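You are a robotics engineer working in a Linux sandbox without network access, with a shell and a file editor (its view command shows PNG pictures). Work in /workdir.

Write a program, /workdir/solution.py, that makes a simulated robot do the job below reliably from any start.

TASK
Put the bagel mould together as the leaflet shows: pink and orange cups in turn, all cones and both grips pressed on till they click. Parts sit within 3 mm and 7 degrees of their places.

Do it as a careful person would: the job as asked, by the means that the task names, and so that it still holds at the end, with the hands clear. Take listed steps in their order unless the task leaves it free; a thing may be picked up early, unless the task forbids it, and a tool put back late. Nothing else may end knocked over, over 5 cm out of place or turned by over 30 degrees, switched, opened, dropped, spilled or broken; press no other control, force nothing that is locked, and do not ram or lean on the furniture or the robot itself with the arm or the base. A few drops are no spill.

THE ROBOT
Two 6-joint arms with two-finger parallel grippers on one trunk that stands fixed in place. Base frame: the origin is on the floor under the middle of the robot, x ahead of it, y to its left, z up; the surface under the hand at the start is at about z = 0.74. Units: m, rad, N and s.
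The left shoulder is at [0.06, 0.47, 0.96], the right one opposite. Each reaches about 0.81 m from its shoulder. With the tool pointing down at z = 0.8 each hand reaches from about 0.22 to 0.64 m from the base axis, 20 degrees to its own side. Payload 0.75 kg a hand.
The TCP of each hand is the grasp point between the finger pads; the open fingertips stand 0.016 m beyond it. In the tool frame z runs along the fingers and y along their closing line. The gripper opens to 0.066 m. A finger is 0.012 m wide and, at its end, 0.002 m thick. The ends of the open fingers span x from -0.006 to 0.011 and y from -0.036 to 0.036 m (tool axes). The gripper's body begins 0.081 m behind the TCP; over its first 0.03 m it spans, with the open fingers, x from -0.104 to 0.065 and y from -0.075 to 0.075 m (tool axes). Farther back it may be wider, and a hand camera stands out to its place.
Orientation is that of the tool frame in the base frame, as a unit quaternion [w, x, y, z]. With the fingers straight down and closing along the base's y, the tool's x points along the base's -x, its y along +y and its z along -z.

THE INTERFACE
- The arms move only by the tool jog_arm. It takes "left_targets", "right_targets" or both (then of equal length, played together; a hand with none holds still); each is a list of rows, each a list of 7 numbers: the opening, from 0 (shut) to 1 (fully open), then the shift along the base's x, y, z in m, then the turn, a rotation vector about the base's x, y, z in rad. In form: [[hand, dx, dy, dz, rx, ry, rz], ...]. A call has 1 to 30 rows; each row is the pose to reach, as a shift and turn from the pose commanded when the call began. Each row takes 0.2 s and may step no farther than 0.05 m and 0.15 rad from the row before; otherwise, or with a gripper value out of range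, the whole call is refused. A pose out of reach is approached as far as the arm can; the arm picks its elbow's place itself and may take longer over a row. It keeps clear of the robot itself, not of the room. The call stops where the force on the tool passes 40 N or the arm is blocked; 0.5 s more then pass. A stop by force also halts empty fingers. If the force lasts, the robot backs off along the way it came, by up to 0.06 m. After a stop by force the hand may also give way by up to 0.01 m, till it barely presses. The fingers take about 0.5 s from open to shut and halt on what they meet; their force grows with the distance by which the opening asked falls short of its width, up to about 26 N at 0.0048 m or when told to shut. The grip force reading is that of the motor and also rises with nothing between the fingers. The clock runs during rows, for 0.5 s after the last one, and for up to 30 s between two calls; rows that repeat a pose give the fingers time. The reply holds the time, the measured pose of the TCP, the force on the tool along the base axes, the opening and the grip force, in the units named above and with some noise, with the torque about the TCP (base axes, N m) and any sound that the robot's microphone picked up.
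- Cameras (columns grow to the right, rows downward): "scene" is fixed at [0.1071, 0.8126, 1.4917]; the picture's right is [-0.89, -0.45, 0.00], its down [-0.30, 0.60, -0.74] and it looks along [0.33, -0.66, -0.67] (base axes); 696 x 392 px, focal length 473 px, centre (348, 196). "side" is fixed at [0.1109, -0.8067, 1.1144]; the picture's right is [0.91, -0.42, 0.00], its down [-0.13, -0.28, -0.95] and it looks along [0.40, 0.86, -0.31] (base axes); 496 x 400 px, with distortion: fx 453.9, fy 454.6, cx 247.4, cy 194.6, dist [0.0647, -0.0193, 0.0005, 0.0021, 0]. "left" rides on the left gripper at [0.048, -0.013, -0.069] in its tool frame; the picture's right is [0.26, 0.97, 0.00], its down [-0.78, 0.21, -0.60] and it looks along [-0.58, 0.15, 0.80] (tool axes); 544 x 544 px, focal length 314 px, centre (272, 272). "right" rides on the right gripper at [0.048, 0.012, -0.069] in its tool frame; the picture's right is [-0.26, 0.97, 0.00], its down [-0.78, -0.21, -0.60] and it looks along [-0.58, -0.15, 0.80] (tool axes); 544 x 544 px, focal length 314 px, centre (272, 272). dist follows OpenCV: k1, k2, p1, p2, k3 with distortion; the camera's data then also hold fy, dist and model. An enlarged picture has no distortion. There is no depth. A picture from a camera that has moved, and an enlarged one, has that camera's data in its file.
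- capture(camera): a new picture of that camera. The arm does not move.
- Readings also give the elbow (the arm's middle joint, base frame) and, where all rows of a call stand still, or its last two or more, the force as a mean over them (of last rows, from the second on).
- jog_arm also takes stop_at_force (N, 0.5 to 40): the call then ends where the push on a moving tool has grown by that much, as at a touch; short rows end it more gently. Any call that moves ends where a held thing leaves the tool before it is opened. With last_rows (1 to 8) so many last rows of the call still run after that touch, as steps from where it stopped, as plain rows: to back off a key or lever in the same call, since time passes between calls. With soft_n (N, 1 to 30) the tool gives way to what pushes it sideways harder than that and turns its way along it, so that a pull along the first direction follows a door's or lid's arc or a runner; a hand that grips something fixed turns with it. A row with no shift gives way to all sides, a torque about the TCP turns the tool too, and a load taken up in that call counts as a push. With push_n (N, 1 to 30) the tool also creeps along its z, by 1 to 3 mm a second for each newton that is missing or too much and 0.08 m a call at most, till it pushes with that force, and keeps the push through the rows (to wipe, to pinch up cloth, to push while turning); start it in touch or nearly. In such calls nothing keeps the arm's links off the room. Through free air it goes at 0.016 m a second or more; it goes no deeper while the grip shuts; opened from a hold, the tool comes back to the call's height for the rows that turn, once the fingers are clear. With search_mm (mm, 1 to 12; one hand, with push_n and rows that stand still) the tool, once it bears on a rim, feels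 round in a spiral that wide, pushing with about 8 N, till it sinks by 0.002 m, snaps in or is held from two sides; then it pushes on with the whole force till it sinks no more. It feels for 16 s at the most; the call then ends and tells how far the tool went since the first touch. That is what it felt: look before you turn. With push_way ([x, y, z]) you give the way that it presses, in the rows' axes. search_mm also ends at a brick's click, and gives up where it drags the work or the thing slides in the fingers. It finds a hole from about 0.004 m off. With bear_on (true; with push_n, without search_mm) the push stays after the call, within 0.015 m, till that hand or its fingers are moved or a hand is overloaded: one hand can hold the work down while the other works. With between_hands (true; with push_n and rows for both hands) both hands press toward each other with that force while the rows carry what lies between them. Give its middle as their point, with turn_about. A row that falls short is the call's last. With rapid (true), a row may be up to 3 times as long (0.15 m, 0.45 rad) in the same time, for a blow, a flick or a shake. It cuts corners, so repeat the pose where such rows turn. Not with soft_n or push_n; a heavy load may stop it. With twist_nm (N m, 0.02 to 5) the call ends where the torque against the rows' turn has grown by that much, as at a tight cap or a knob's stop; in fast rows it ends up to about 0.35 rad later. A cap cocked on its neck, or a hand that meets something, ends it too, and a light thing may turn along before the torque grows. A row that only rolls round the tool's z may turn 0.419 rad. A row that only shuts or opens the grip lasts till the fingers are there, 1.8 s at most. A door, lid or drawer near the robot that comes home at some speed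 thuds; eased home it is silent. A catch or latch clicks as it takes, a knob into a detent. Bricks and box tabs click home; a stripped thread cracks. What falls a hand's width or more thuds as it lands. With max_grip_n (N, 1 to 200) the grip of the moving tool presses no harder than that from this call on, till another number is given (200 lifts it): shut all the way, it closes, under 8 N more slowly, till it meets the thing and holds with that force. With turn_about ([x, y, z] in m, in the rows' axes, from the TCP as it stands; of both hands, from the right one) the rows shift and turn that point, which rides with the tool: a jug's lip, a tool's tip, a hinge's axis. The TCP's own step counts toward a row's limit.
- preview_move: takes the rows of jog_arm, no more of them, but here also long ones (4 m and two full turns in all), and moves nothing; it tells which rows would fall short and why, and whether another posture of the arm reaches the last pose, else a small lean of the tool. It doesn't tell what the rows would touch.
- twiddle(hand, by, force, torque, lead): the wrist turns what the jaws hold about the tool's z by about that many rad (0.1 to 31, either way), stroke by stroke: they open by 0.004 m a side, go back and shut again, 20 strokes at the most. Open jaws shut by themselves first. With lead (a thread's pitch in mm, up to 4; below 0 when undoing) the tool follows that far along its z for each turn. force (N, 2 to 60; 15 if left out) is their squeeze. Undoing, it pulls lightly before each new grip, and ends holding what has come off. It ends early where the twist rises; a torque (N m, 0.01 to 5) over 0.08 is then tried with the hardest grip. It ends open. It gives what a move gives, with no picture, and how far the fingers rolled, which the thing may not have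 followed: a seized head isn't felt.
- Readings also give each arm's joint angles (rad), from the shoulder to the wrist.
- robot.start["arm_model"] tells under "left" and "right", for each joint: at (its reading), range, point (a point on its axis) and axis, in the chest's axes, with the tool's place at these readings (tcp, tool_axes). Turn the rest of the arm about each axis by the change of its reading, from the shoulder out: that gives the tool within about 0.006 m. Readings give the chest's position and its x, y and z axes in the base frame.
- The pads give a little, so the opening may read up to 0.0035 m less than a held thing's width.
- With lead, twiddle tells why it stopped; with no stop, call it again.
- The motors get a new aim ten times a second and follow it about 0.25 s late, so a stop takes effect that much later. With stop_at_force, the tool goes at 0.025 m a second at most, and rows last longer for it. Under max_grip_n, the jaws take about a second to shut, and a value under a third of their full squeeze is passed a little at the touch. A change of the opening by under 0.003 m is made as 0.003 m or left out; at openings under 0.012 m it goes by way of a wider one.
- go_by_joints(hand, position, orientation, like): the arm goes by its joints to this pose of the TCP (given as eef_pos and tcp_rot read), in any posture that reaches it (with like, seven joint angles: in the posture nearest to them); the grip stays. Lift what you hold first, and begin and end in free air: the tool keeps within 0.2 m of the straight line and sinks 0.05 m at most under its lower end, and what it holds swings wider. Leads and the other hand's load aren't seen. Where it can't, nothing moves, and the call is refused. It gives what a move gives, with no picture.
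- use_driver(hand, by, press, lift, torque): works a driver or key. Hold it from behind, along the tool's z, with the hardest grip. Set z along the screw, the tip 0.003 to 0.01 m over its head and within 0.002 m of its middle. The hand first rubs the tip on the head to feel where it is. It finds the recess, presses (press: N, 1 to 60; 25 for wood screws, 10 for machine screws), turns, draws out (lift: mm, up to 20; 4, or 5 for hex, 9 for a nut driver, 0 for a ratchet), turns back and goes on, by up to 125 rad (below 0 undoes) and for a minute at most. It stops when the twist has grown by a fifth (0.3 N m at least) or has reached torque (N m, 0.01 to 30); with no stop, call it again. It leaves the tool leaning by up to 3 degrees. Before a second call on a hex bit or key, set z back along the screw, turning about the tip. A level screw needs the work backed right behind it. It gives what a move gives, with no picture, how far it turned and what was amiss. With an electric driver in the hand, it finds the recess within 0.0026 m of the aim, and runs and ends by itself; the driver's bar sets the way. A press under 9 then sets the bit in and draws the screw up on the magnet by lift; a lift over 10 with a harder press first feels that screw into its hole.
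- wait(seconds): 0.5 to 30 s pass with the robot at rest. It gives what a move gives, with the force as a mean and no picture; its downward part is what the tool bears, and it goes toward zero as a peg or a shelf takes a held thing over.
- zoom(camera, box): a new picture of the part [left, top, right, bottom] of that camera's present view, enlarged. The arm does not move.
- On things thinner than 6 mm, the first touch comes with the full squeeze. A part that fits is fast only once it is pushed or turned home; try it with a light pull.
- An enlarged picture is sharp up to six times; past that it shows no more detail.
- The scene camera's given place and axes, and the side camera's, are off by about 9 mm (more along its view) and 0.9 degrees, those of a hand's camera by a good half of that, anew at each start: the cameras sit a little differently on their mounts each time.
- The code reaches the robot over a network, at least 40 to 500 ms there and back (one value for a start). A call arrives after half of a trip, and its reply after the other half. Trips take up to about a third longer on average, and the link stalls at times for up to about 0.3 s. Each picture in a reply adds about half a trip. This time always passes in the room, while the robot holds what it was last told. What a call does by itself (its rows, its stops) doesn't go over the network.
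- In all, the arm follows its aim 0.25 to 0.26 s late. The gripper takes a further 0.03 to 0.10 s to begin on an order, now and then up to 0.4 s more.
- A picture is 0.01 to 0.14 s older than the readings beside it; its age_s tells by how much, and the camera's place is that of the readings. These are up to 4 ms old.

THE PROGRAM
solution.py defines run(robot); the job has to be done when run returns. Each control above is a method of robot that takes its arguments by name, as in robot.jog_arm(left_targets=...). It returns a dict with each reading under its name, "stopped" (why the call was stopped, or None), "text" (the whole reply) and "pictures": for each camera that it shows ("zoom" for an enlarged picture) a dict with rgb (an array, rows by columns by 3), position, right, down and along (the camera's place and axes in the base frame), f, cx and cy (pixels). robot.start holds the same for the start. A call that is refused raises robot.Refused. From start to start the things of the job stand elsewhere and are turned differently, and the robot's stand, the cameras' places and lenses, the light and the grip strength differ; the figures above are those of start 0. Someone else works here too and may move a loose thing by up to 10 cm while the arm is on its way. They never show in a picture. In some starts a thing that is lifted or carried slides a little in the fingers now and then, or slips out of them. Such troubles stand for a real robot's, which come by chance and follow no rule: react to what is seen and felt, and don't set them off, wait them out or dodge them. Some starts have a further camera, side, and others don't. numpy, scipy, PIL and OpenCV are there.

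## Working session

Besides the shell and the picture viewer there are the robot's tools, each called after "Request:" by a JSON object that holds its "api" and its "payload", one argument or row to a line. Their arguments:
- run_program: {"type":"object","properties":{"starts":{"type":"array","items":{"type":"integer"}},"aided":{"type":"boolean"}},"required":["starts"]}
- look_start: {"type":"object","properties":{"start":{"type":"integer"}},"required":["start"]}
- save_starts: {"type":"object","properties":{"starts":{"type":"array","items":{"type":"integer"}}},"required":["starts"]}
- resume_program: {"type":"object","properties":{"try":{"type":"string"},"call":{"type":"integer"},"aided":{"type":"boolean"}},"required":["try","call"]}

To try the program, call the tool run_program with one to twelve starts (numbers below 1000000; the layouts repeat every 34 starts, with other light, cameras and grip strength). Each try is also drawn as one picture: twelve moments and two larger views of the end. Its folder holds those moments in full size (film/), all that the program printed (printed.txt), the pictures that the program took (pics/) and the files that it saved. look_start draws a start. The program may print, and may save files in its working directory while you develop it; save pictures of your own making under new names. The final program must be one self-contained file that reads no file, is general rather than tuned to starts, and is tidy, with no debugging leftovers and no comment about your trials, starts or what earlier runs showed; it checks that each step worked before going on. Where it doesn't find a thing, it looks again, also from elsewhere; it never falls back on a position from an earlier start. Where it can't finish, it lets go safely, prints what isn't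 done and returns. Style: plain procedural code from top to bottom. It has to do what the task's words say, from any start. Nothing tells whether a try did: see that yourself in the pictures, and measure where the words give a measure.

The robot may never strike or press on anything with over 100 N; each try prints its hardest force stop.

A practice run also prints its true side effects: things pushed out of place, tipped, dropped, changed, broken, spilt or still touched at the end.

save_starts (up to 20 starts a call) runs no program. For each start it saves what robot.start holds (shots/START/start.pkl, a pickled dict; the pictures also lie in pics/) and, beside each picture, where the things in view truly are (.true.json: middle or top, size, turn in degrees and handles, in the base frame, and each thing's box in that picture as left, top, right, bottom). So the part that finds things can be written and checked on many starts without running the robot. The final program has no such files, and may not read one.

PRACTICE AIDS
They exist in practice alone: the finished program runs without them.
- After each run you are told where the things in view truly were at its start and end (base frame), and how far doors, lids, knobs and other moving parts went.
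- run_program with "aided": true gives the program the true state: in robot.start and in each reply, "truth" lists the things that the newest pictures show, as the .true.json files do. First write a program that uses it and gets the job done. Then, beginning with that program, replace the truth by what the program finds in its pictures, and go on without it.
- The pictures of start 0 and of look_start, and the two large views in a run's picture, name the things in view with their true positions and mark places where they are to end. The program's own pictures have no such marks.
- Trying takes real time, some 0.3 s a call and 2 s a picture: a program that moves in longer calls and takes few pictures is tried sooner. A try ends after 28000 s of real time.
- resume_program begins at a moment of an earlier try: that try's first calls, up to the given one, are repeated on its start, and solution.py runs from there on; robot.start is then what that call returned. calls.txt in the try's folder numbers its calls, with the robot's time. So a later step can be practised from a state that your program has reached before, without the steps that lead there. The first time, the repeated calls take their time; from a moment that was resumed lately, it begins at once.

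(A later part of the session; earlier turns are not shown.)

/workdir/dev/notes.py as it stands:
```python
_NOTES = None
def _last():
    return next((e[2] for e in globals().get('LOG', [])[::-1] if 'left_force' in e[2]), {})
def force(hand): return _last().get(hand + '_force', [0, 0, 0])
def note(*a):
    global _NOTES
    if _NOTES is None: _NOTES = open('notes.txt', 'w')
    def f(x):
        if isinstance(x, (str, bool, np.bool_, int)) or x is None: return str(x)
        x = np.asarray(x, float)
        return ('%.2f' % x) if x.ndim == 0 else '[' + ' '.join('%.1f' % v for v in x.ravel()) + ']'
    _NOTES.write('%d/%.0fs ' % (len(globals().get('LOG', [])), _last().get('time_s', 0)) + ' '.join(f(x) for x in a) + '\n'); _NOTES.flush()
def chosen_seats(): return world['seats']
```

Request:
{"api": "run_program", "payload": {
  "starts": [112,113,114,115,116,117,118,119,120,121,122,123]
}}

```text
start 112: the program ran to its end; ended at 1619 s after 1163 calls; force stops 0; side effects: none; picture: runs/018_start112/film.png
truly, at the start (base frame, m): mould frame middle [0.585, -0.05, 0.753], turned -92.0 degrees; pink ring cup middle [0.37, 0.191, 0.754], turned 46.0 degrees; orange ring cup middle [0.642, 0.192, 0.754], turned -34.0 degrees; pink ring cup middle [0.599, 0.411, 0.754], turned -11.0 degrees; orange ring cup middle [0.512, 0.189, 0.754], turned 3.0 degrees; pink ring cup middle [0.41, 0.295, 0.754], turned 32.0 degrees; orange ring cup middle [0.412, 0.031, 0.754], turned -178.0 degrees; centre cone middle [0.43, -0.301, 0.748], turned 167.0 degrees; centre cone middle [0.447, -0.104, 0.748], turned -23.0 degrees; centre cone middle [0.439, -0.182, 0.748], turned -73.0 degrees; centre cone middle [0.555, -0.413, 0.748], turned 45.0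 degrees; centre cone middle [0.706, -0.393, 0.748], turned 104.0 degrees; centre cone middle [0.341, -0.079, 0.748], turned 129.0 degrees; end grip middle [0.604, -0.323, 0.748], turned -3.0 degrees; end grip middle [0.64, -0.504, 0.748], turned -78.0 degrees
truly, at the end (base frame, m): mould frame middle [0.559, -0.048, 0.753], turned -78.0 degrees; pink ring cup middle [0.601, -0.04, 0.757], turned -8.0 degrees; orange ring cup middle [0.618, -0.122, 0.757], turned -103.0 degrees; pink ring cup middle [0.538, -0.14, 0.761], turned -125.0 degrees; orange ring cup middle [0.519, -0.057, 0.757], turned 28.0 degrees; pink ring cup middle [0.5, 0.026, 0.757], turned 87.0 degrees; orange ring cup middle [0.582, 0.043, 0.757], turned -81.0 degrees; centre cone middle [0.618, -0.122, 0.765], turned 36.0 degrees; centre cone middle [0.582, 0.043, 0.765], turned 122.0 degrees; centre cone middle [0.601, -0.04, 0.765], turned 51.0 degrees; centre cone middle [0.519, -0.057, 0.765], turned -5.0 degrees; centre cone middle [0.536, -0.14, 0.768], turned -68.0 degrees; centre cone middle [0.5, 0.026, 0.765], turned -22.0 degrees; end grip middle [0.59, -0.193, 0.765], turned 101.0 degrees; end grip middle [0.528, 0.097, 0.765], turned 101.0 degrees
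The mould is complete.

start 113: the program ran to its end; ended at 1165 s after 617 calls; force stops 0; side effects: none; picture: runs/018_start113/film.png
truly, at the start (base frame, m): mould frame middle [0.558, -0.106, 0.753], turned -84.0 degrees; pink ring cup middle [0.33, 0.33, 0.754], turned -125.0 degrees; orange ring cup middle [0.377, -0.052, 0.754], turned -171.0 degrees; pink ring cup middle [0.525, 0.424, 0.754], turned 154.0 degrees; orange ring cup middle [0.443, 0.152, 0.754], turned -159.0 degrees; pink ring cup middle [0.581, 0.32, 0.754], turned -170.0 degrees; orange ring cup middle [0.44, 0.322, 0.754], turned 116.0 degrees; centre cone middle [0.538, 0.166, 0.748], turned 103.0 degrees; centre cone middle [0.435, -0.376, 0.748], turned -158.0 degrees; centre cone middle [0.541, -0.37, 0.748], turned 13.0 degrees; centre cone middle [0.389, -0.24, 0.748], turned -134.0 degrees; centre cone middle [0.362, -0.183, 0.748], turned 94.0 degrees; centre cone middle [0.408, -0.125, 0.748], turned 26.0 degrees; end grip middle [0.355, -0.313, 0.748], turned -170.0 degrees; end grip middle [0.624, -0.451, 0.748], turned -60.0 degrees
truly, at the end (base frame, m): mould frame middle [0.554, -0.109, 0.753], turned -84.0 degrees; pink ring cup middle [0.521, -0.197, 0.757], turned -149.0 degrees; orange ring cup middle [0.605, -0.189, 0.757], turned 92.0 degrees; pink ring cup middle [0.505, -0.029, 0.757], turned 168.0 degrees; orange ring cup middle [0.511, -0.114, 0.757], turned -169.0 degrees; pink ring cup middle [0.596, -0.104, 0.757], turned 140.0 degrees; orange ring cup middle [0.588, -0.022, 0.757], turned 23.0 degrees; centre cone middle [0.596, -0.104, 0.765], turned -156.0 degrees; centre cone middle [0.521, -0.197, 0.765], turned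 -69.0 degrees; centre cone middle [0.511, -0.114, 0.765], turned -41.0 degrees; centre cone middle [0.588, -0.022, 0.765], turned -5.0 degrees; centre cone middle [0.605, -0.189, 0.765], turned -85.0 degrees; centre cone middle [0.505, -0.029, 0.765], turned 10.0 degrees; end grip middle [0.568, -0.256, 0.765], turned -86.0 degrees; end grip middle [0.54, 0.038, 0.765], turned 96.0 degrees
The mould is complete.

start 114: the program ran to its end; ended at 964 s after 683 calls; force stops 0; side effects: none; picture: runs/018_start114/film.png
truly, at the start (base frame, m): mould frame middle [0.476, 0.068, 0.753], turned 93.0 degrees; pink ring cup middle [0.375, 0.291, 0.754], turned -27.0 degrees; orange ring cup middle [0.609, 0.305, 0.754], turned 12.0 degrees; pink ring cup middle [0.416, 0.433, 0.754], turned -143.0 degrees; orange ring cup middle [0.483, 0.294, 0.754], turned 175.0 degrees; pink ring cup middle [0.715, 0.456, 0.754], turned -161.0 degrees; orange ring cup middle [0.617, 0.405, 0.754], turned 115.0 degrees; centre cone middle [0.306, -0.29, 0.748], turned 39.0 degrees; centre cone middle [0.451, -0.138, 0.748], turned -165.0 degrees; centre cone middle [0.458, -0.256, 0.748], turned 29.0 degrees; centre cone middle [0.474, -0.385, 0.748], turned 116.0 degrees; centre cone middle [0.392, -0.268, 0.748], turned -48.0 degrees; centre cone middle [0.543, -0.238, 0.748], turned -120.0 degrees; end grip middle [0.323, 0.046, 0.748], turned -117.0 degrees; end grip middle [0.336, -0.354, 0.748], turned -115.0 degrees
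truly, at the end (base frame, m): mould frame middle [0.479, 0.067, 0.753], turned 93.0 degrees; pink ring cup middle [0.521, 0.069, 0.757], turned -144.0 degrees; orange ring cup middle [0.525, -0.016, 0.757], turned -48.0 degrees; pink ring cup middle [0.44, -0.019, 0.757], turned 134.0 degrees; orange ring cup middle [0.436, 0.065, 0.757], turned 151.0 degrees; pink ring cup middle [0.432, 0.149, 0.757], turned -166.0 degrees; orange ring cup middle [0.517, 0.153, 0.757], turned 67.0 degrees; centre cone middle [0.436, 0.065, 0.765], turned -24.0 degrees; centre cone middle [0.525, -0.016, 0.765], turned 31.0 degrees; centre cone middle [0.517, 0.153, 0.765], turned 0.0 degrees; centre cone middle [0.432, 0.149, 0.765], turned -84.0 degrees; centre cone middle [0.44, -0.019, 0.765], turned 7.0 degrees; centre cone middle [0.521, 0.069, 0.765], turned 37.0 degrees; end grip middle [0.472, 0.215, 0.765], turned -88.0 degrees; end grip middle [0.485, -0.081, 0.765], turned 92.0 degrees
The mould is complete.

start 115: the program ran to its end; ended at 1156 s after 722 calls; force stops 0; side effects: none; picture: runs/018_start115/film.png
truly, at the start (base frame, m): mould frame middle [0.502, -0.003, 0.753], turned 100.0 degrees; pink ring cup middle [0.292, 0.241, 0.754], turned -168.0 degrees; orange ring cup middle [0.494, 0.258, 0.754], turned 170.0 degrees; pink ring cup middle [0.483, 0.346, 0.754], turned -177.0 degrees; orange ring cup middle [0.605, 0.299, 0.754], turned 62.0 degrees; pink ring cup middle [0.399, 0.532, 0.754], turned -46.0 degrees; orange ring cup middle [0.639, 0.414, 0.754], turned -141.0 degrees; centre cone middle [0.408, -0.314, 0.748], turned -58.0 degrees; centre cone middle [0.311, -0.001, 0.748], turned -142.0 degrees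; centre cone middle [0.41, -0.434, 0.748], turned -132.0 degrees; centre cone middle [0.322, 0.083, 0.748], turned 44.0 degrees; centre cone middle [0.298, -0.235, 0.748], turned 143.0 degrees; centre cone middle [0.696, -0.2, 0.748], turned -21.0 degrees; end grip middle [0.292, -0.345, 0.748], turned 174.0 degrees; end grip middle [0.567, -0.291, 0.748], turned 17.0 degrees
truly, at the end (base frame, m): mould frame middle [0.502, -0.002, 0.753], turned 100.0 degrees; pink ring cup middle [0.542, 0.005, 0.757], turned -106.0 degrees; orange ring cup middle [0.559, -0.076, 0.757], turned 103.0 degrees; pink ring cup middle [0.476, -0.093, 0.757], turned -161.0 degrees; orange ring cup middle [0.527, 0.089, 0.757], turned -14.0 degrees; pink ring cup middle [0.445, 0.074, 0.757], turned -98.0 degrees; orange ring cup middle [0.461, -0.009, 0.757], turned 158.0 degrees; centre cone middle [0.559, -0.076, 0.765], turned 83.0 degrees; centre cone middle [0.461, -0.009, 0.765], turned 5.0 degrees; centre cone middle [0.476, -0.093, 0.765], turned 150.0 degrees; centre cone middle [0.542, 0.005, 0.765], turned 148.0 degrees; centre cone middle [0.445, 0.074, 0.765], turned -29.0 degrees; centre cone middle [0.527, 0.089, 0.765], turned 40.0 degrees; end grip middle [0.475, 0.144, 0.765], turned 99.0 degrees; end grip middle [0.528, -0.148, 0.765], turned 99.0 degrees
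The mould is complete.

start 116: the program ran to its end; ended at 1643 s after 828 calls; force stops 0; side effects: none; picture: runs/018_start116/film.png
truly, at the start (base frame, m): mould frame middle [0.603, 0.147, 0.753], turned 97.0 degrees; pink ring cup middle [0.39, 0.222, 0.754], turned -93.0 degrees; orange ring cup middle [0.662, 0.421, 0.754], turned 119.0 degrees; pink ring cup middle [0.372, 0.356, 0.754], turned -145.0 degrees; orange ring cup middle [0.498, 0.451, 0.754], turned 33.0 degrees; pink ring cup middle [0.618, 0.527, 0.754], turned -5.0 degrees; orange ring cup middle [0.359, 0.475, 0.754], turned -108.0 degrees; centre cone middle [0.364, 0.106, 0.748], turned 122.0 degrees; centre cone middle [0.672, -0.19, 0.748], turned 75.0 degrees; centre cone middle [0.399, 0.028, 0.748], turned 53.0 degrees; centre cone middle [0.301, 0.06, 0.748], turned 135.0 degrees; centre cone middle [0.455, 0.111, 0.748], turned 18.0 degrees; centre cone middle [0.439, -0.345, 0.748], turned 80.0 degrees; end grip middle [0.439, -0.199, 0.748], turned 78.0 degrees; end grip middle [0.411, -0.066, 0.748], turned 136.0 degrees
truly, at the end (base frame, m): mould frame middle [0.582, 0.182, 0.753], turned 85.0 degrees; pink ring cup middle [0.548, 0.269, 0.757], turned -70.0 degrees; orange ring cup middle [0.615, 0.095, 0.757], turned 131.0 degrees; pink ring cup middle [0.623, 0.179, 0.757], turned -3.0 degrees; orange ring cup middle [0.631, 0.263, 0.757], turned 43.0 degrees; pink ring cup middle [0.532, 0.102, 0.757], turned -51.0 degrees; orange ring cup middle [0.539, 0.186, 0.757], turned -95.0 degrees; centre cone middle [0.532, 0.102, 0.765], turned -141.0 degrees; centre cone middle [0.539, 0.186, 0.765], turned -36.0 degrees; centre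 cone middle [0.615, 0.095, 0.765], turned -37.0 degrees; centre cone middle [0.301, 0.06, 0.748], turned 135.0 degrees; centre cone middle [0.631, 0.263, 0.765], turned 29.0 degrees; centre cone middle [0.623, 0.179, 0.765], turned -69.0 degrees; end grip middle [0.595, 0.33, 0.765], turned 85.0 degrees; end grip middle [0.568, 0.035, 0.765], turned -95.0 degrees; pumpkin seed jar middle [0.505, -0.78, 0.778], turned -80.0 degrees
Not done: these seats are empty: cone.

start 117: the program ran to its end; ended at 908 s after 601 calls; force stops 0; side effects: none; picture: runs/018_start117/film.png
truly, at the start (base frame, m): mould frame middle [0.483, 0.129, 0.753], turned 93.0 degrees; pink ring cup middle [0.311, 0.048, 0.754], turned -146.0 degrees; orange ring cup middle [0.492, 0.503, 0.754], turned -65.0 degrees; pink ring cup middle [0.315, 0.335, 0.754], turned -165.0 degrees; orange ring cup middle [0.502, 0.358, 0.754], turned -100.0 degrees; pink ring cup middle [0.668, 0.287, 0.754], turned -179.0 degrees; orange ring cup middle [0.406, 0.378, 0.754], turned -90.0 degrees; centre cone middle [0.549, -0.103, 0.748], turned 128.0 degrees; centre cone middle [0.391, -0.115, 0.748], turned 150.0 degrees; centre cone middle [0.593, -0.161, 0.748], turned -52.0 degrees; centre cone middle [0.498, -0.326, 0.748], turned 76.0 degrees; centre cone middle [0.618, -0.274, 0.748], turned 14.0 degrees; centre cone middle [0.336, -0.368, 0.748], turned 136.0 degrees; end grip middle [0.321, -0.212, 0.748], turned 136.0 degrees; end grip middle [0.421, -0.229, 0.748], turned -6.0 degrees
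truly, at the end (base frame, m): mould frame middle [0.481, 0.13, 0.753], turned 93.0 degrees; pink ring cup middle [0.445, 0.044, 0.757], turned 164.0 degrees; orange ring cup middle [0.519, 0.216, 0.757], turned -123.0 degrees; pink ring cup middle [0.523, 0.133, 0.757], turned 41.0 degrees; orange ring cup middle [0.529, 0.049, 0.757], turned -163.0 degrees; pink ring cup middle [0.434, 0.212, 0.757], turned -155.0 degrees; orange ring cup middle [0.439, 0.128, 0.757], turned -146.0 degrees; centre cone middle [0.439, 0.128, 0.765], turned -59.0 degrees; centre cone middle [0.529, 0.049, 0.765], turned -58.0 degrees; centre cone middle [0.434, 0.212, 0.765], turned -29.0 degrees; centre cone middle [0.523, 0.133, 0.765], turned -115.0 degrees; centre cone middle [0.445, 0.044, 0.765], turned -33.0 degrees; centre cone middle [0.519, 0.216, 0.765], turned -21.0 degrees; end grip middle [0.49, -0.018, 0.765], turned -87.0 degrees; end grip middle [0.472, 0.278, 0.765], turned 93.0 degrees; pumpkin seed jar middle [0.455, -0.83, 0.778], turned -80.0 degrees
The mould is complete.

start 118: the program ran to its end; ended at 1076 s after 596 calls; force stops 0; side effects: none; picture: runs/018_start118/film.png
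truly, at the start (base frame, m): mould frame middle [0.504, 0.065, 0.753], turned 93.0 degrees; pink ring cup middle [0.338, 0.164, 0.754], turned -91.0 degrees; orange ring cup middle [0.727, 0.39, 0.754], turned 89.0 degrees; pink ring cup middle [0.473, 0.425, 0.754], turned 80.0 degrees; orange ring cup middle [0.4, 0.296, 0.754], turned 34.0 degrees; pink ring cup middle [0.522, 0.283, 0.754], turned -7.0 degrees; orange ring cup middle [0.286, 0.375, 0.754], turned 3.0 degrees; centre cone middle [0.347, 0.028, 0.748], turned 108.0 degrees; centre cone middle [0.51, -0.159, 0.748], turned -5.0 degrees; centre cone middle [0.503, -0.35, 0.748], turned 59.0 degrees; centre cone middle [0.629, -0.352, 0.748], turned -96.0 degrees; centre cone middle [0.276, -0.097, 0.748], turned -130.0 degrees; centre cone middle [0.582, -0.212, 0.748], turned -104.0 degrees; end grip middle [0.385, -0.357, 0.748], turned 56.0 degrees; end grip middle [0.346, -0.054, 0.748], turned 127.0 degrees
truly, at the end (base frame, m): mould frame middle [0.503, 0.063, 0.753], turned 93.0 degrees; pink ring cup middle [0.458, 0.145, 0.757], turned -103.0 degrees; orange ring cup middle [0.462, 0.061, 0.757], turned 66.0 degrees; pink ring cup middle [0.546, 0.065, 0.757], turned -29.0 degrees; orange ring cup middle [0.55, -0.018, 0.757], turned -39.0 degrees; pink ring cup middle [0.467, -0.023, 0.757], turned -62.0 degrees; orange ring cup middle [0.542, 0.15, 0.757], turned -98.0 degrees; centre cone middle [0.546, 0.065, 0.765], turned -72.0 degrees; centre cone middle [0.458, 0.145, 0.765], turned -57.0 degrees; centre cone middle [0.542, 0.15, 0.765], turned -114.0 degrees; centre cone middle [0.467, -0.023, 0.765], turned 81.0 degrees; centre cone middle [0.462, 0.061, 0.765], turned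 5.0 degrees; centre cone middle [0.55, -0.018, 0.765], turned -151.0 degrees; end grip middle [0.511, -0.084, 0.765], turned -88.0 degrees; end grip middle [0.496, 0.211, 0.765], turned -88.0 degrees
The mould is complete.

start 119: the program ran to its end; ended at 957 s after 656 calls; force stops 0; side effects: none; picture: runs/018_start119/film.png
truly, at the start (base frame, m): mould frame middle [0.506, -0.078, 0.753], turned -90.0 degrees; pink ring cup middle [0.286, 0.049, 0.754], turned -180.0 degrees; orange ring cup middle [0.562, 0.17, 0.754], turned -73.0 degrees; pink ring cup middle [0.309, 0.269, 0.754], turned -96.0 degrees; orange ring cup middle [0.45, 0.177, 0.754], turned 30.0 degrees; pink ring cup middle [0.606, 0.368, 0.754], turned 41.0 degrees; orange ring cup middle [0.342, 0.387, 0.754], turned -142.0 degrees; centre cone middle [0.393, -0.465, 0.748], turned -162.0 degrees; centre cone middle [0.682, -0.327, 0.748], turned -5.0 degrees; centre cone middle [0.335, -0.39, 0.748], turned -55.0 degrees; centre cone middle [0.335, -0.455, 0.748], turned -77.0 degrees; centre cone middle [0.369, -0.266, 0.748], turned -100.0 degrees; centre cone middle [0.667, -0.221, 0.748], turned 82.0 degrees; end grip middle [0.298, -0.154, 0.748], turned -89.0 degrees; end grip middle [0.458, -0.314, 0.748], turned -99.0 degrees
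truly, at the end (base frame, m): mould frame middle [0.506, -0.08, 0.753], turned -89.0 degrees; pink ring cup middle [0.548, -0.08, 0.757], turned 137.0 degrees; orange ring cup middle [0.549, -0.164, 0.757], turned 161.0 degrees; pink ring cup middle [0.463, 0.003, 0.757], turned -26.0 degrees; orange ring cup middle [0.464, -0.081, 0.757], turned -51.0 degrees; pink ring cup middle [0.466, -0.165, 0.757], turned -21.0 degrees; orange ring cup middle [0.547, 0.005, 0.757], turned 113.0 degrees; centre cone middle [0.463, 0.003, 0.765], turned -35.0 degrees; centre cone middle [0.464, -0.081, 0.765], turned 115.0 degrees; centre cone middle [0.549, -0.164, 0.765], turned 175.0 degrees; centre cone middle [0.548, -0.08, 0.765], turned 74.0 degrees; centre cone middle [0.547, 0.005, 0.765], turned 175.0 degrees; centre cone middle [0.466, -0.165, 0.765], turned 157.0 degrees; end grip middle [0.508, -0.228, 0.765], turned -89.0 degrees; end grip middle [0.503, 0.068, 0.765], turned 92.0 degrees
The mould is complete.

start 120: the program ran to its end; ended at 892 s after 606 calls; force stops 0; side effects: none; picture: runs/018_start120/film.png
truly, at the start (base frame, m): mould frame middle [0.501, -0.012, 0.753], turned 118.0 degrees; pink ring cup middle [0.414, 0.242, 0.754], turned -93.0 degrees; orange ring cup middle [0.467, 0.412, 0.754], turned -87.0 degrees; pink ring cup middle [0.705, 0.26, 0.754], turned -4.0 degrees; orange ring cup middle [0.521, 0.239, 0.754], turned 78.0 degrees; pink ring cup middle [0.681, 0.365, 0.754], turned -76.0 degrees; orange ring cup middle [0.375, 0.347, 0.754], turned -125.0 degrees; centre cone middle [0.705, -0.159, 0.748], turned -139.0 degrees; centre cone middle [0.355, -0.509, 0.748], turned -54.0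 degrees; centre cone middle [0.348, -0.298, 0.748], turned 60.0 degrees; centre cone middle [0.578, -0.42, 0.748], turned -140.0 degrees; centre cone middle [0.328, -0.24, 0.748], turned -60.0 degrees; centre cone middle [0.481, -0.247, 0.748], turned 160.0 degrees; end grip middle [0.441, -0.31, 0.748], turned -125.0 degrees; end grip middle [0.447, -0.392, 0.748], turned -35.0 degrees
truly, at the end (base frame, m): mould frame middle [0.501, -0.013, 0.753], turned 119.0 degrees; pink ring cup middle [0.539, 0.007, 0.757], turned -149.0 degrees; orange ring cup middle [0.465, -0.034, 0.757], turned 176.0 degrees; pink ring cup middle [0.424, 0.039, 0.757], turned 0.0 degrees; orange ring cup middle [0.579, -0.067, 0.757], turned -112.0 degrees; pink ring cup middle [0.505, -0.107, 0.757], turned -156.0 degrees; orange ring cup middle [0.497, 0.081, 0.757], turned 142.0 degrees; centre cone middle [0.579, -0.067, 0.765], turned 42.0 degrees; centre cone middle [0.424, 0.039, 0.765], turned 111.0 degrees; centre cone middle [0.497, 0.081, 0.765], turned -29.0 degrees; centre cone middle [0.465, -0.034, 0.765], turned 150.0 degrees; centre cone middle [0.505, -0.107, 0.765], turned 136.0 degrees; centre cone middle [0.539, 0.007, 0.765], turned 5.0 degrees; end grip middle [0.429, 0.116, 0.765], turned 119.0 degrees; end grip middle [0.573, -0.143, 0.765], turned 118.0 degrees
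The mould is complete.

start 121: the program ran to its end; ended at 1209 s after 658 calls; force stops 0; side effects: none; picture: runs/018_start121/film.png
truly, at the start (base frame, m): mould frame middle [0.495, -0.07, 0.753], turned -90.0 degrees; pink ring cup middle [0.326, 0.092, 0.754], turned 124.0 degrees; orange ring cup middle [0.57, 0.17, 0.754], turned -71.0 degrees; pink ring cup middle [0.458, 0.157, 0.754], turned -93.0 degrees; orange ring cup middle [0.582, 0.386, 0.754], turned -85.0 degrees; pink ring cup middle [0.659, 0.227, 0.754], turned 0.0 degrees; orange ring cup middle [0.442, 0.259, 0.754], turned -129.0 degrees; centre cone middle [0.307, -0.218, 0.748], turned 37.0 degrees; centre cone middle [0.509, -0.279, 0.748], turned -177.0 degrees; centre cone middle [0.639, -0.234, 0.748], turned 4.0 degrees; centre cone middle [0.628, -0.326, 0.748], turned -165.0 degrees; centre cone middle [0.292, -0.115, 0.748], turned 162.0 degrees; centre cone middle [0.284, -0.28, 0.748], turned 81.0 degrees; end grip middle [0.425, -0.477, 0.748], turned -118.0 degrees; end grip middle [0.341, -0.345, 0.748], turned -139.0 degrees; leaflet middle [0.787, -0.187, 0.873], turned -92.0 degrees
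truly, at the end (base frame, m): mould frame middle [0.495, -0.072, 0.753], turned -90.0 degrees; pink ring cup middle [0.536, -0.073, 0.757], turned 89.0 degrees; orange ring cup middle [0.537, -0.157, 0.757], turned 92.0 degrees; pink ring cup middle [0.453, 0.011, 0.757], turned -17.0 degrees; orange ring cup middle [0.453, -0.073, 0.757], turned -75.0 degrees; pink ring cup middle [0.452, -0.157, 0.757], turned -61.0 degrees; orange ring cup middle [0.537, 0.012, 0.757], turned 149.0 degrees; centre cone middle [0.536, -0.073, 0.765], turned 91.0 degrees; centre cone middle [0.537, 0.012, 0.765], turned 32.0 degrees; centre cone middle [0.453, -0.073, 0.765], turned -48.0 degrees; centre cone middle [0.452, -0.157, 0.765], turned 145.0 degrees; centre cone middle [0.453, 0.011, 0.765], turned 86.0 degrees; centre cone middle [0.537, -0.157, 0.765], turned -29.0 degrees; end grip middle [0.495, 0.076, 0.765], turned 90.0 degrees; end grip middle [0.494, -0.22, 0.765], turned -90.0 degrees
The mould is complete.

start 122: the program ran to its end; ended at 991 s after 550 calls; force stops 0; side effects: none; picture: runs/018_start122/film.png
truly, at the start (base frame, m): mould frame middle [0.463, -0.067, 0.753], turned 89.0 degrees; pink ring cup middle [0.494, 0.152, 0.754], turned -121.0 degrees; orange ring cup middle [0.342, 0.153, 0.754], turned 5.0 degrees; pink ring cup middle [0.685, 0.356, 0.754], turned 90.0 degrees; orange ring cup middle [0.412, 0.298, 0.754], turned -30.0 degrees; pink ring cup middle [0.386, 0.412, 0.754], turned 157.0 degrees; orange ring cup middle [0.54, 0.257, 0.754], turned -79.0 degrees; centre cone middle [0.263, -0.023, 0.748], turned 49.0 degrees; centre cone middle [0.507, -0.311, 0.748], turned -106.0 degrees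; centre cone middle [0.452, -0.37, 0.748], turned 53.0 degrees; centre cone middle [0.357, -0.472, 0.748], turned 111.0 degrees; centre cone middle [0.445, -0.286, 0.748], turned -44.0 degrees; centre cone middle [0.301, -0.35, 0.748], turned 63.0 degrees; end grip middle [0.34, -0.299, 0.748], turned -87.0 degrees; end grip middle [0.3, -0.226, 0.748], turned 12.0 degrees; leaflet middle [0.761, 0.032, 0.873], turned -88.0 degrees
truly, at the end (base frame, m): mould frame middle [0.463, -0.066, 0.753], turned 89.0 degrees; pink ring cup middle [0.422, 0.018, 0.757], turned -140.0 degrees; orange ring cup middle [0.504, -0.151, 0.757], turned -1.0 degrees; pink ring cup middle [0.42, -0.149, 0.757], turned 92.0 degrees; orange ring cup middle [0.422, -0.065, 0.757], turned -141.0 degrees; pink ring cup middle [0.506, -0.067, 0.757], turned 50.0 degrees; orange ring cup middle [0.506, 0.016, 0.757], turned -136.0 degrees; centre cone middle [0.506, 0.016, 0.765], turned -90.0 degrees; centre cone middle [0.504, -0.151, 0.765], turned 129.0 degrees; centre cone middle [0.422, -0.065, 0.765], turned -67.0 degrees; centre cone middle [0.42, -0.149, 0.765], turned -51.0 degrees; centre cone middle [0.506, -0.067, 0.765], turned 156.0 degrees; centre cone middle [0.422, 0.018, 0.765], turned 38.0 degrees; end grip middle [0.461, -0.214, 0.765], turned -90.0 degrees; end grip middle [0.465, 0.082, 0.765], turned -91.0 degrees
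The mould is complete.

start 123: the program ran to its end; ended at 1007 s after 666 calls; force stops 0; side effects: none; picture: runs/018_start123/film.png
truly, at the start (base frame, m): mould frame middle [0.54, 0.011, 0.753], turned -88.0 degrees; pink ring cup middle [0.382, 0.008, 0.754], turned 6.0 degrees; orange ring cup middle [0.39, 0.181, 0.754], turned 105.0 degrees; pink ring cup middle [0.343, 0.465, 0.754], turned -79.0 degrees; orange ring cup middle [0.615, 0.231, 0.754], turned 92.0 degrees; pink ring cup middle [0.571, 0.367, 0.754], turned -163.0 degrees; orange ring cup middle [0.444, 0.359, 0.754], turned -25.0 degrees; centre cone middle [0.604, -0.281, 0.748], turned 147.0 degrees; centre cone middle [0.702, -0.18, 0.748], turned -134.0 degrees; centre cone middle [0.485, -0.192, 0.748], turned 152.0 degrees; centre cone middle [0.553, -0.196, 0.748], turned -164.0 degrees; centre cone middle [0.391, -0.136, 0.748], turned -162.0 degrees; centre cone middle [0.506, -0.255, 0.748], turned -3.0 degrees; end grip middle [0.37, -0.182, 0.748], turned 81.0 degrees; end grip middle [0.529, -0.333, 0.748], turned -162.0 degrees
truly, at the end (base frame, m): mould frame middle [0.54, 0.01, 0.753], turned -88.0 degrees; pink ring cup middle [0.5, -0.076, 0.757], turned 4.0 degrees; orange ring cup middle [0.499, 0.008, 0.757], turned 49.0 degrees; pink ring cup middle [0.583, 0.011, 0.757], turned -2.0 degrees; orange ring cup middle [0.584, -0.073, 0.757], turned -23.0 degrees; pink ring cup middle [0.495, 0.093, 0.757], turned 127.0 degrees; orange ring cup middle [0.58, 0.095, 0.757], turned -128.0 degrees; centre cone middle [0.5, -0.076, 0.765], turned -36.0 degrees; centre cone middle [0.583, 0.011, 0.765], turned 54.0 degrees; centre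 cone middle [0.584, -0.073, 0.765], turned -13.0 degrees; centre cone middle [0.58, 0.095, 0.765], turned -59.0 degrees; centre cone middle [0.499, 0.008, 0.765], turned -94.0 degrees; centre cone middle [0.495, 0.093, 0.765], turned -170.0 degrees; end grip middle [0.544, -0.138, 0.765], turned -88.0 degrees; end grip middle [0.536, 0.158, 0.765], turned -88.0 degrees
The mould is complete.
```

View /workdir/runs/018_start112/film.png

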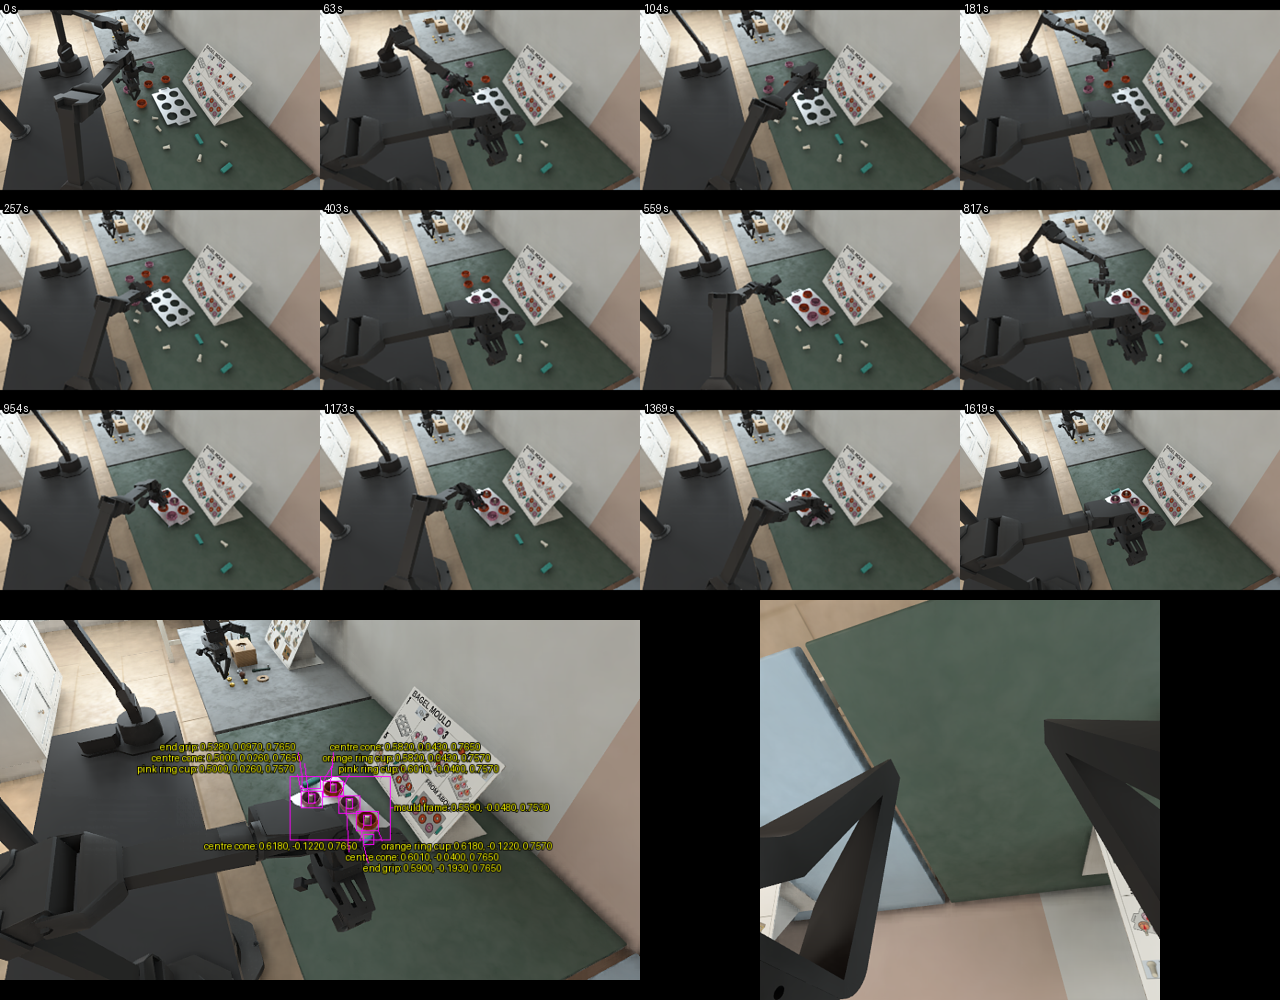

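View /workdir/runs/018_start116/film.png

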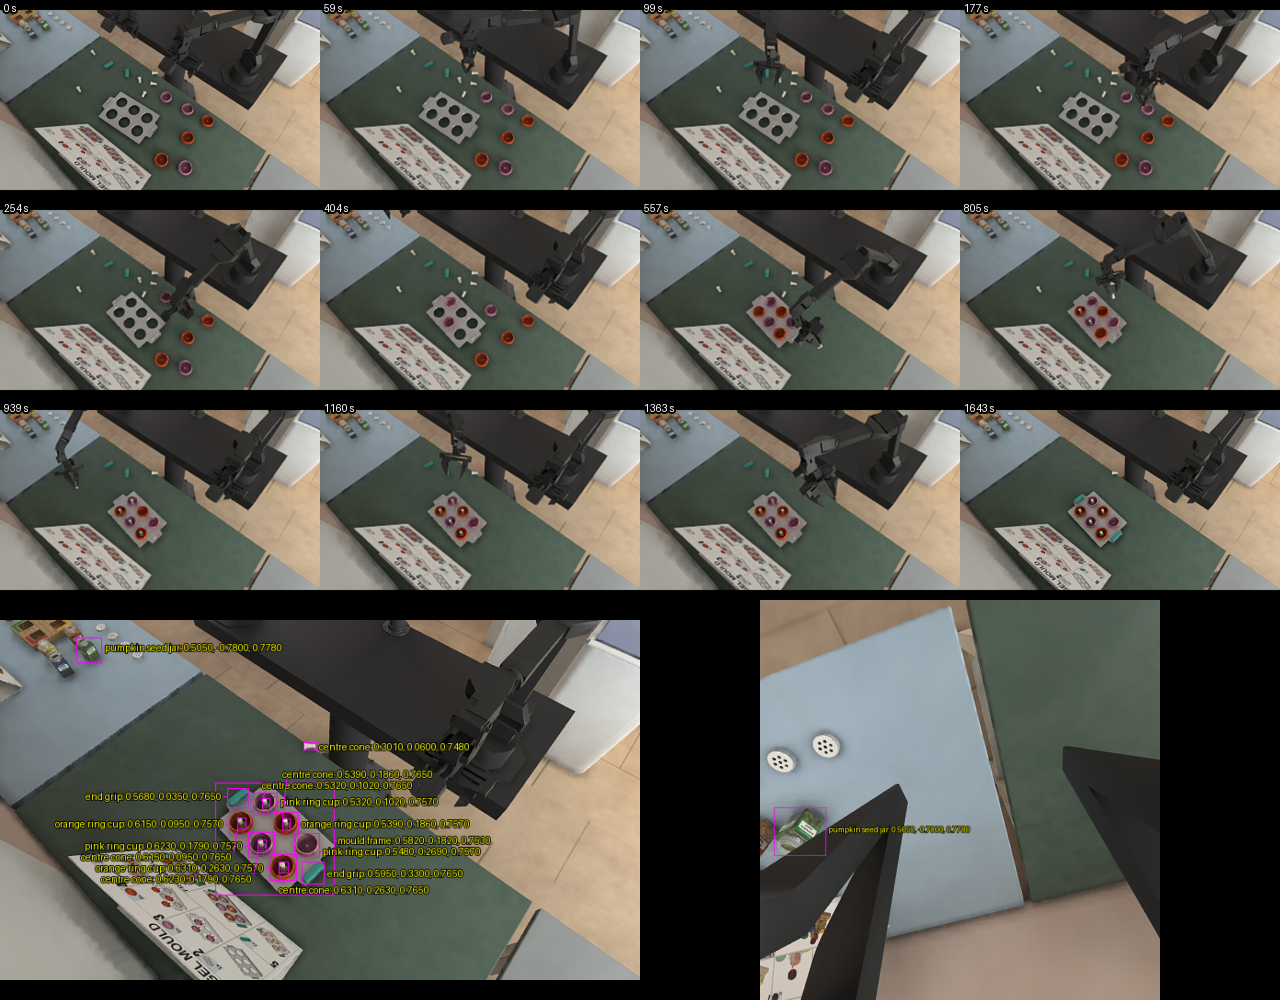

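```bash
cd /workdir/dev; ./build.sh 4000 p1_arm.py p2_see.py p3_find.py p4_plan.py p5_job.py notes.py; cat devtools.py guard.py | head -70
```

```text
import pickle as _pk, time as _tm
LOG = []
class _Spy:
    def __init__(self, robot):
        self._r = robot; self.start = robot.start; self.Refused = robot.Refused; self.n = 0
    def __getattr__(self, name):
        f = getattr(self._r, name)
        def g(**kw):
            t = _tm.time(); r = f(**kw); self.n += 1
            e = {k: v for k, v in r.items() if k != 'pictures'}
            e['pictures'] = {c: {k: v for k, v in p.items() if k != 'rgb'} for c, p in r['pictures'].items()}
            e['real'] = _tm.time() - t
            LOG.append((name, kw, e))
            return r
        return g
_run = run
def run(robot):
    _pk.dump({k: v for k, v in robot.start.items() if k != 'pictures'}, open('start.pkl', 'wb'))
    t = _tm.time(); spy = _Spy(robot)
    try:
        _run(spy)
    finally:
        _pk.dump(LOG, open('log.pkl', 'wb'))
        print('real', round(_tm.time() - t), 'in calls', round(sum(e[2]['real'] for e in LOG)), 'calls', len(LOG), 'cpu', round(_tm.process_time()))
import faulthandler as _fh, sys as _sys
_fh.dump_traceback_later(LIMIT_S, exit=True, file=open('hang.txt', 'w'))
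```

Request:
{"api": "run_program", "payload": {
  "starts": [112,116],
  "aided": true
}}

```text
start 112: the program ran to its end; ended at 1073 s after 753 calls; force stops 0; side effects: none; picture: runs/019_start112/film.png
truly, at the start (base frame, m): mould frame middle [0.585, -0.05, 0.753], turned -92.0 degrees; pink ring cup middle [0.37, 0.191, 0.754], turned 46.0 degrees; orange ring cup middle [0.642, 0.192, 0.754], turned -34.0 degrees; pink ring cup middle [0.599, 0.411, 0.754], turned -11.0 degrees; orange ring cup middle [0.512, 0.189, 0.754], turned 3.0 degrees; pink ring cup middle [0.41, 0.295, 0.754], turned 32.0 degrees; orange ring cup middle [0.412, 0.031, 0.754], turned -178.0 degrees; centre cone middle [0.43, -0.301, 0.748], turned 167.0 degrees; centre cone middle [0.447, -0.104, 0.748], turned -23.0 degrees; centre cone middle [0.439, -0.182, 0.748], turned -73.0 degrees; centre cone middle [0.555, -0.413, 0.748], turned 45.0 degrees; centre cone middle [0.706, -0.393, 0.748], turned 104.0 degrees; centre cone middle [0.341, -0.079, 0.748], turned 129.0 degrees; end grip middle [0.604, -0.323, 0.748], turned -3.0 degrees; end grip middle [0.64, -0.504, 0.748], turned -78.0 degrees
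truly, at the end (base frame, m): mould frame middle [0.565, -0.058, 0.753], turned -78.0 degrees; pink ring cup middle [0.606, -0.05, 0.757], turned 19.0 degrees; orange ring cup middle [0.524, -0.067, 0.757], turned -25.0 degrees; pink ring cup middle [0.541, -0.149, 0.757], turned -66.0 degrees; orange ring cup middle [0.589, 0.033, 0.757], turned 51.0 degrees; pink ring cup middle [0.507, 0.016, 0.757], turned 94.0 degrees; orange ring cup middle [0.626, -0.131, 0.761], turned -168.0 degrees; centre cone middle [0.625, -0.131, 0.767], turned 6.0 degrees; centre cone middle [0.589, 0.033, 0.765], turned 155.0 degrees; centre cone middle [0.606, -0.05, 0.765], turned 51.0 degrees; centre cone middle [0.524, -0.067, 0.765], turned 15.0 degrees; centre cone middle [0.541, -0.149, 0.765], turned 115.0 degrees; centre cone middle [0.507, 0.016, 0.765], turned -13.0 degrees; end grip middle [0.595, -0.203, 0.765], turned 100.0 degrees; end grip middle [0.535, 0.087, 0.765], turned 102.0 degrees
The mould is complete.
real 1227 in calls 1175 calls 753 cpu 56

start 116: the program ran to its end; ended at 1580 s after 802 calls; force stops 0; side effects: none; picture: runs/019_start116/film.png
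truly, at the start (base frame, m): mould frame middle [0.603, 0.147, 0.753], turned 97.0 degrees; pink ring cup middle [0.39, 0.222, 0.754], turned -93.0 degrees; orange ring cup middle [0.662, 0.421, 0.754], turned 119.0 degrees; pink ring cup middle [0.372, 0.356, 0.754], turned -145.0 degrees; orange ring cup middle [0.498, 0.451, 0.754], turned 33.0 degrees; pink ring cup middle [0.618, 0.527, 0.754], turned -5.0 degrees; orange ring cup middle [0.359, 0.475, 0.754], turned -108.0 degrees; centre cone middle [0.364, 0.106, 0.748], turned 122.0 degrees; centre cone middle [0.672, -0.19, 0.748], turned 75.0 degrees; centre cone middle [0.399, 0.028, 0.748], turned 53.0 degrees; centre cone middle [0.301, 0.06, 0.748], turned 135.0 degrees; centre cone middle [0.455, 0.111, 0.748], turned 18.0 degrees; centre cone middle [0.439, -0.345, 0.748], turned 80.0 degrees; end grip middle [0.439, -0.199, 0.748], turned 78.0 degrees; end grip middle [0.411, -0.066, 0.748], turned 136.0 degrees
truly, at the end (base frame, m): mould frame middle [0.584, 0.182, 0.753], turned 85.0 degrees; pink ring cup middle [0.55, 0.269, 0.757], turned -58.0 degrees; orange ring cup middle [0.618, 0.094, 0.757], turned 173.0 degrees; pink ring cup middle [0.626, 0.177, 0.757], turned -3.0 degrees; orange ring cup middle [0.634, 0.261, 0.757], turned -6.0 degrees; pink ring cup middle [0.534, 0.102, 0.758], turned -68.0 degrees; orange ring cup middle [0.541, 0.186, 0.757], turned 179.0 degrees; centre cone middle [0.534, 0.102, 0.765], turned -126.0 degrees; centre cone middle [0.541, 0.186, 0.765], turned -7.0 degrees; centre cone middle [0.618, 0.094, 0.765], turned -97.0 degrees; centre cone middle [0.301, 0.06, 0.748], turned 135.0 degrees; centre cone middle [0.634, 0.261, 0.765], turned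 -72.0 degrees; centre cone middle [0.626, 0.177, 0.765], turned -51.0 degrees; end grip middle [0.597, 0.33, 0.765], turned 84.0 degrees; end grip middle [0.57, 0.035, 0.765], turned -94.0 degrees; pumpkin seed jar middle [0.505, -0.78, 0.778], turned -80.0 degrees
Not done: these seats are empty: cone.
real 1587 in calls 1524 calls 802 cpu 67
```

```bash
cd /workdir; grep -n -E "PLAN|LOST|NO WAY|SEARCH|INSPECT|EMPTY|NOT SEEN|CHANGED|FAILED|ANYHOW|DRAG|sits cup|calibration| cup \[" runs/019_start112/notes.txt | cut -d: -f2- | cut -c1-120 | head -120
```

```text
43/105s calibration [0.8 2.0 0.6 1.2 0.4 0.5 0.4 0.7 0.7 1.1 0.5 0.6] 8 [587.8 -56.9 756.0]
43/105s PLAN orange right [416.8 24.6] (0.058, 0.25, 0.0) 0.09 stand [380.0 20.0]
62/136s PLAN cone right [447.7 -106.0] (0.0135, 0.6, -0.22) 4.64 stand [400.0 -80.0]
79/160s DRAG right [-30.0 0.0 0.0 0.0 0.0 226.9] -0.30 0.48
93/181s INSPECT
95/182s PLAN pink left [374.1 185.0] (0.058, 0.25, 0.0) 0.64 stand [380.0 100.0]
112/208s PLAN pink right [380.0 100.0] (0.058, 0.62, 0.0) 0.58 mount [604.3 -52.3]
135/239s sits cup [0.6 -0.3 0.7 23.4 0.1 -1.7] 0.99 1.00
135/239s PLAN pink left [416.6 293.2] (0.058, 0.45, 0.0) 0.20 mount [510.1 17.4]
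158/270s sits cup [-0.4 -0.5 0.7 -0.1 22.9 -2.6] 0.99 1.00
158/270s PLAN pink left [605.8 403.6] (0.058, 0.25, 0.0) 0.51 stand [420.0 100.0]
175/293s PLAN pink right [420.0 100.0] (0.058, 0.62, 0.0) 0.46 mount [534.4 -147.8]
199/326s sits cup [0.9 0.2 0.8 19.9 5.5 -1.6] 0.99 1.00
199/326s PLAN orange left [516.0 181.7] (0.058, 0.62, 0.0) 0.55 mount [592.0 29.8]
227/362s sits cup [-0.4 0.2 0.7 -9.4 5.2 -1.7] 0.99 1.00
227/362s PLAN orange right [386.0 21.8] (0.058, 0.45, 0.0) 0.29 mount [617.9 -135.0]
249/394s sits cup [1.1 1.9 -2.4 -26.9 27.2 1.2] 0.56 1.00
249/394s PLAN orange left [647.6 185.2] (0.058, 0.72, 0.0) 1.07 mount [524.4 -67.1]
274/430s sits cup [0.1 -0.1 -0.2 -9.8 0.5 -4.6] 0.99 1.00
274/430s PLAN cone left [400.0 -80.0] (0.0135, 0.62, 0.0) 0.45 mount [594.3 28.9]
285/444s cup [-0.3 0.1 0.2 -0.1 0.1 0.0] 0.99 0.48
287/446s cup [-0.2 0.2 0.2 -0.0 -0.2 0.0] 0.99 0.51
302/462s PLAN cone right [438.8 -182.6] (0.0135, 0.7, 0.0) 1.59 stand [540.0 -560.0]
318/490s PLAN cone right [540.0 -560.0] (0.0135, 0.62, 0.0) 0.52 mount [608.3 -52.8]
331/508s cup [0.8 0.4 0.2 0.0 -0.1 -0.0] 0.99 0.49
333/510s cup [0.9 0.2 0.3 0.0 -0.2 0.0] 0.99 0.46
341/518s cup [0.6 -0.1 0.3 -0.1 -0.4 -0.0] 0.99 0.54
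357/536s PLAN cone right [431.6 -303.0] (0.0135, 0.7, 0.0) 1.47 stand [420.0 -80.0]
371/562s askew cup [509.1 33.7 744.3] [-48.4 -15.4 7.0] 0.21 0.43 [502.0 1.0 757.6] [-218.3 31.3 4.1] 0.20 0.41 [487.8 -
376/569s PLAN cone right [420.0 -80.0] (0.0135, 0.45, 0.0) 0.23 mount [623.7 -137.1]
386/584s cup [4.1 1.2 2.7 -0.4 0.4 0.0] 0.73 0.57
388/585s cup [3.6 0.8 4.8 -0.1 -0.2 -0.0] 0.86 0.57
392/589s cup [3.8 0.7 4.6 -0.0 -0.3 0.0] 0.85 0.56
400/597s cup [0.9 2.3 -1.8 -0.3 0.5 -0.0] 0.46 0.54
407/605s cup [3.9 1.0 3.2 0.1 -0.0 0.0] 0.76 0.51
409/606s cup [3.6 0.8 4.9 -0.2 -0.3 -0.0] 0.91 0.53
424/622s PLAN cone right [346.9 -82.2] (0.0135, -0.78, 0.0) 2.47 stand [420.0 20.0]
444/654s PLAN cone left [420.0 20.0] (0.0135, 0.45, 0.0) 0.22 mount [515.0 14.7]
454/671s cup [-0.4 0.0 0.5 0.0 0.1 -0.0] 0.97 0.61
456/673s cup [-0.2 0.1 0.2 -0.5 0.1 0.0] 0.97 0.59
467/684s PLAN cone right [550.4 -422.4] (0.0135, 0.25, 0.0) 3.29 lay [440.0 -220.0]
484/715s PLAN cone right [442.3 -218.1] (0.0135, 0.7, 0.0) 1.06 stand [520.0 -280.0]
496/730s askew cup [629.5 -131.2 744.0] [0.0 0.0 0.0] 0.00 0.00 [614.5 -166.8 756.8] [8.2 11.9 -12.9] 0.31 0.68 [599.9 -
501/737s PLAN cone right [520.0 -280.0] (0.0135, 0.45, 0.0) 0.16 mount [528.4 -67.3]
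510/750s cup [-0.1 -0.1 0.8 0.0 0.0 0.0] 0.99 0.54
512/752s cup [0.1 0.1 -0.1 -0.0 0.1 0.0] 0.99 0.49
520/760s cup [-0.3 -0.8 0.4 0.2 -0.1 -0.0] 0.99 0.55
537/778s PLAN cone right [704.2 -398.5] (0.035, -0.5, 0.0) 5.96 lay [480.0 -280.0]
554/808s PLAN cone right [481.1 -280.1] (0.0135, 0.7, 0.0) 1.12 stand [420.0 -160.0]
569/834s askew cup [535.2 -172.4 740.5] [-122.2 -12.2 -10.0] 0.22 0.55 [516.4 -152.4 753.7] [-116.1 -31.6 30.3] 0.21 0.5
574/841s PLAN cone right [420.0 -160.0] (0.0135, 0.25, 0.0) 0.08 mount [543.8 -156.5]
583/853s cup [0.9 0.9 1.0 0.0 -0.1 0.0] 0.99 0.69
585/855s cup [-0.0 -0.1 -0.4 -0.0 0.1 -0.0] 0.98 0.60
593/863s cup [-0.1 -0.1 -0.3 0.1 0.1 0.0] 0.98 0.62
599/869s cup [1.1 0.7 0.8 0.0 -0.0 -0.0] 0.98 0.58
617/889s PLAN grip right [603.5 -330.7] (0.02, 0.45, 0.0) 1.38 mount [595.4 -212.6]
670/949s PLAN grip right [518.8 -299.8] (0.02, -0.3, 0.0) 1.36 mount [595.1 -212.2]
697/981s PLAN grip right [636.4 -509.6] (0.02, -0.3, 0.0) 1.57 stand [380.0 40.0]
715/1007s PLAN grip left [382.4 42.7] (0.02, 0.45, 0.0) 1.26 mount [541.0 77.7]
745/1051s INSPECT
752/1069s sits cup [0.9 -0.7 1.0 7.0 0.4 0.2] 0.90 1.00
752/1069s sits cup [0.5 -0.5 1.2 -9.5 -8.8 0.7] 0.99 1.00
752/1069s sits cup [0.3 -0.9 0.8 7.0 -3.5 0.1] 0.94 0.95
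752/1069s sits cup [0.6 -0.3 1.1 1.9 8.3 -0.2] 0.97 1.00
752/1069s sits cup [2.5 -0.5 1.2 2.9 -33.4 -0.2] 0.58 0.92
752/1069s sits cup [1.1 -1.0 0.6 11.7 3.9 -0.3] 0.97 0.92
```

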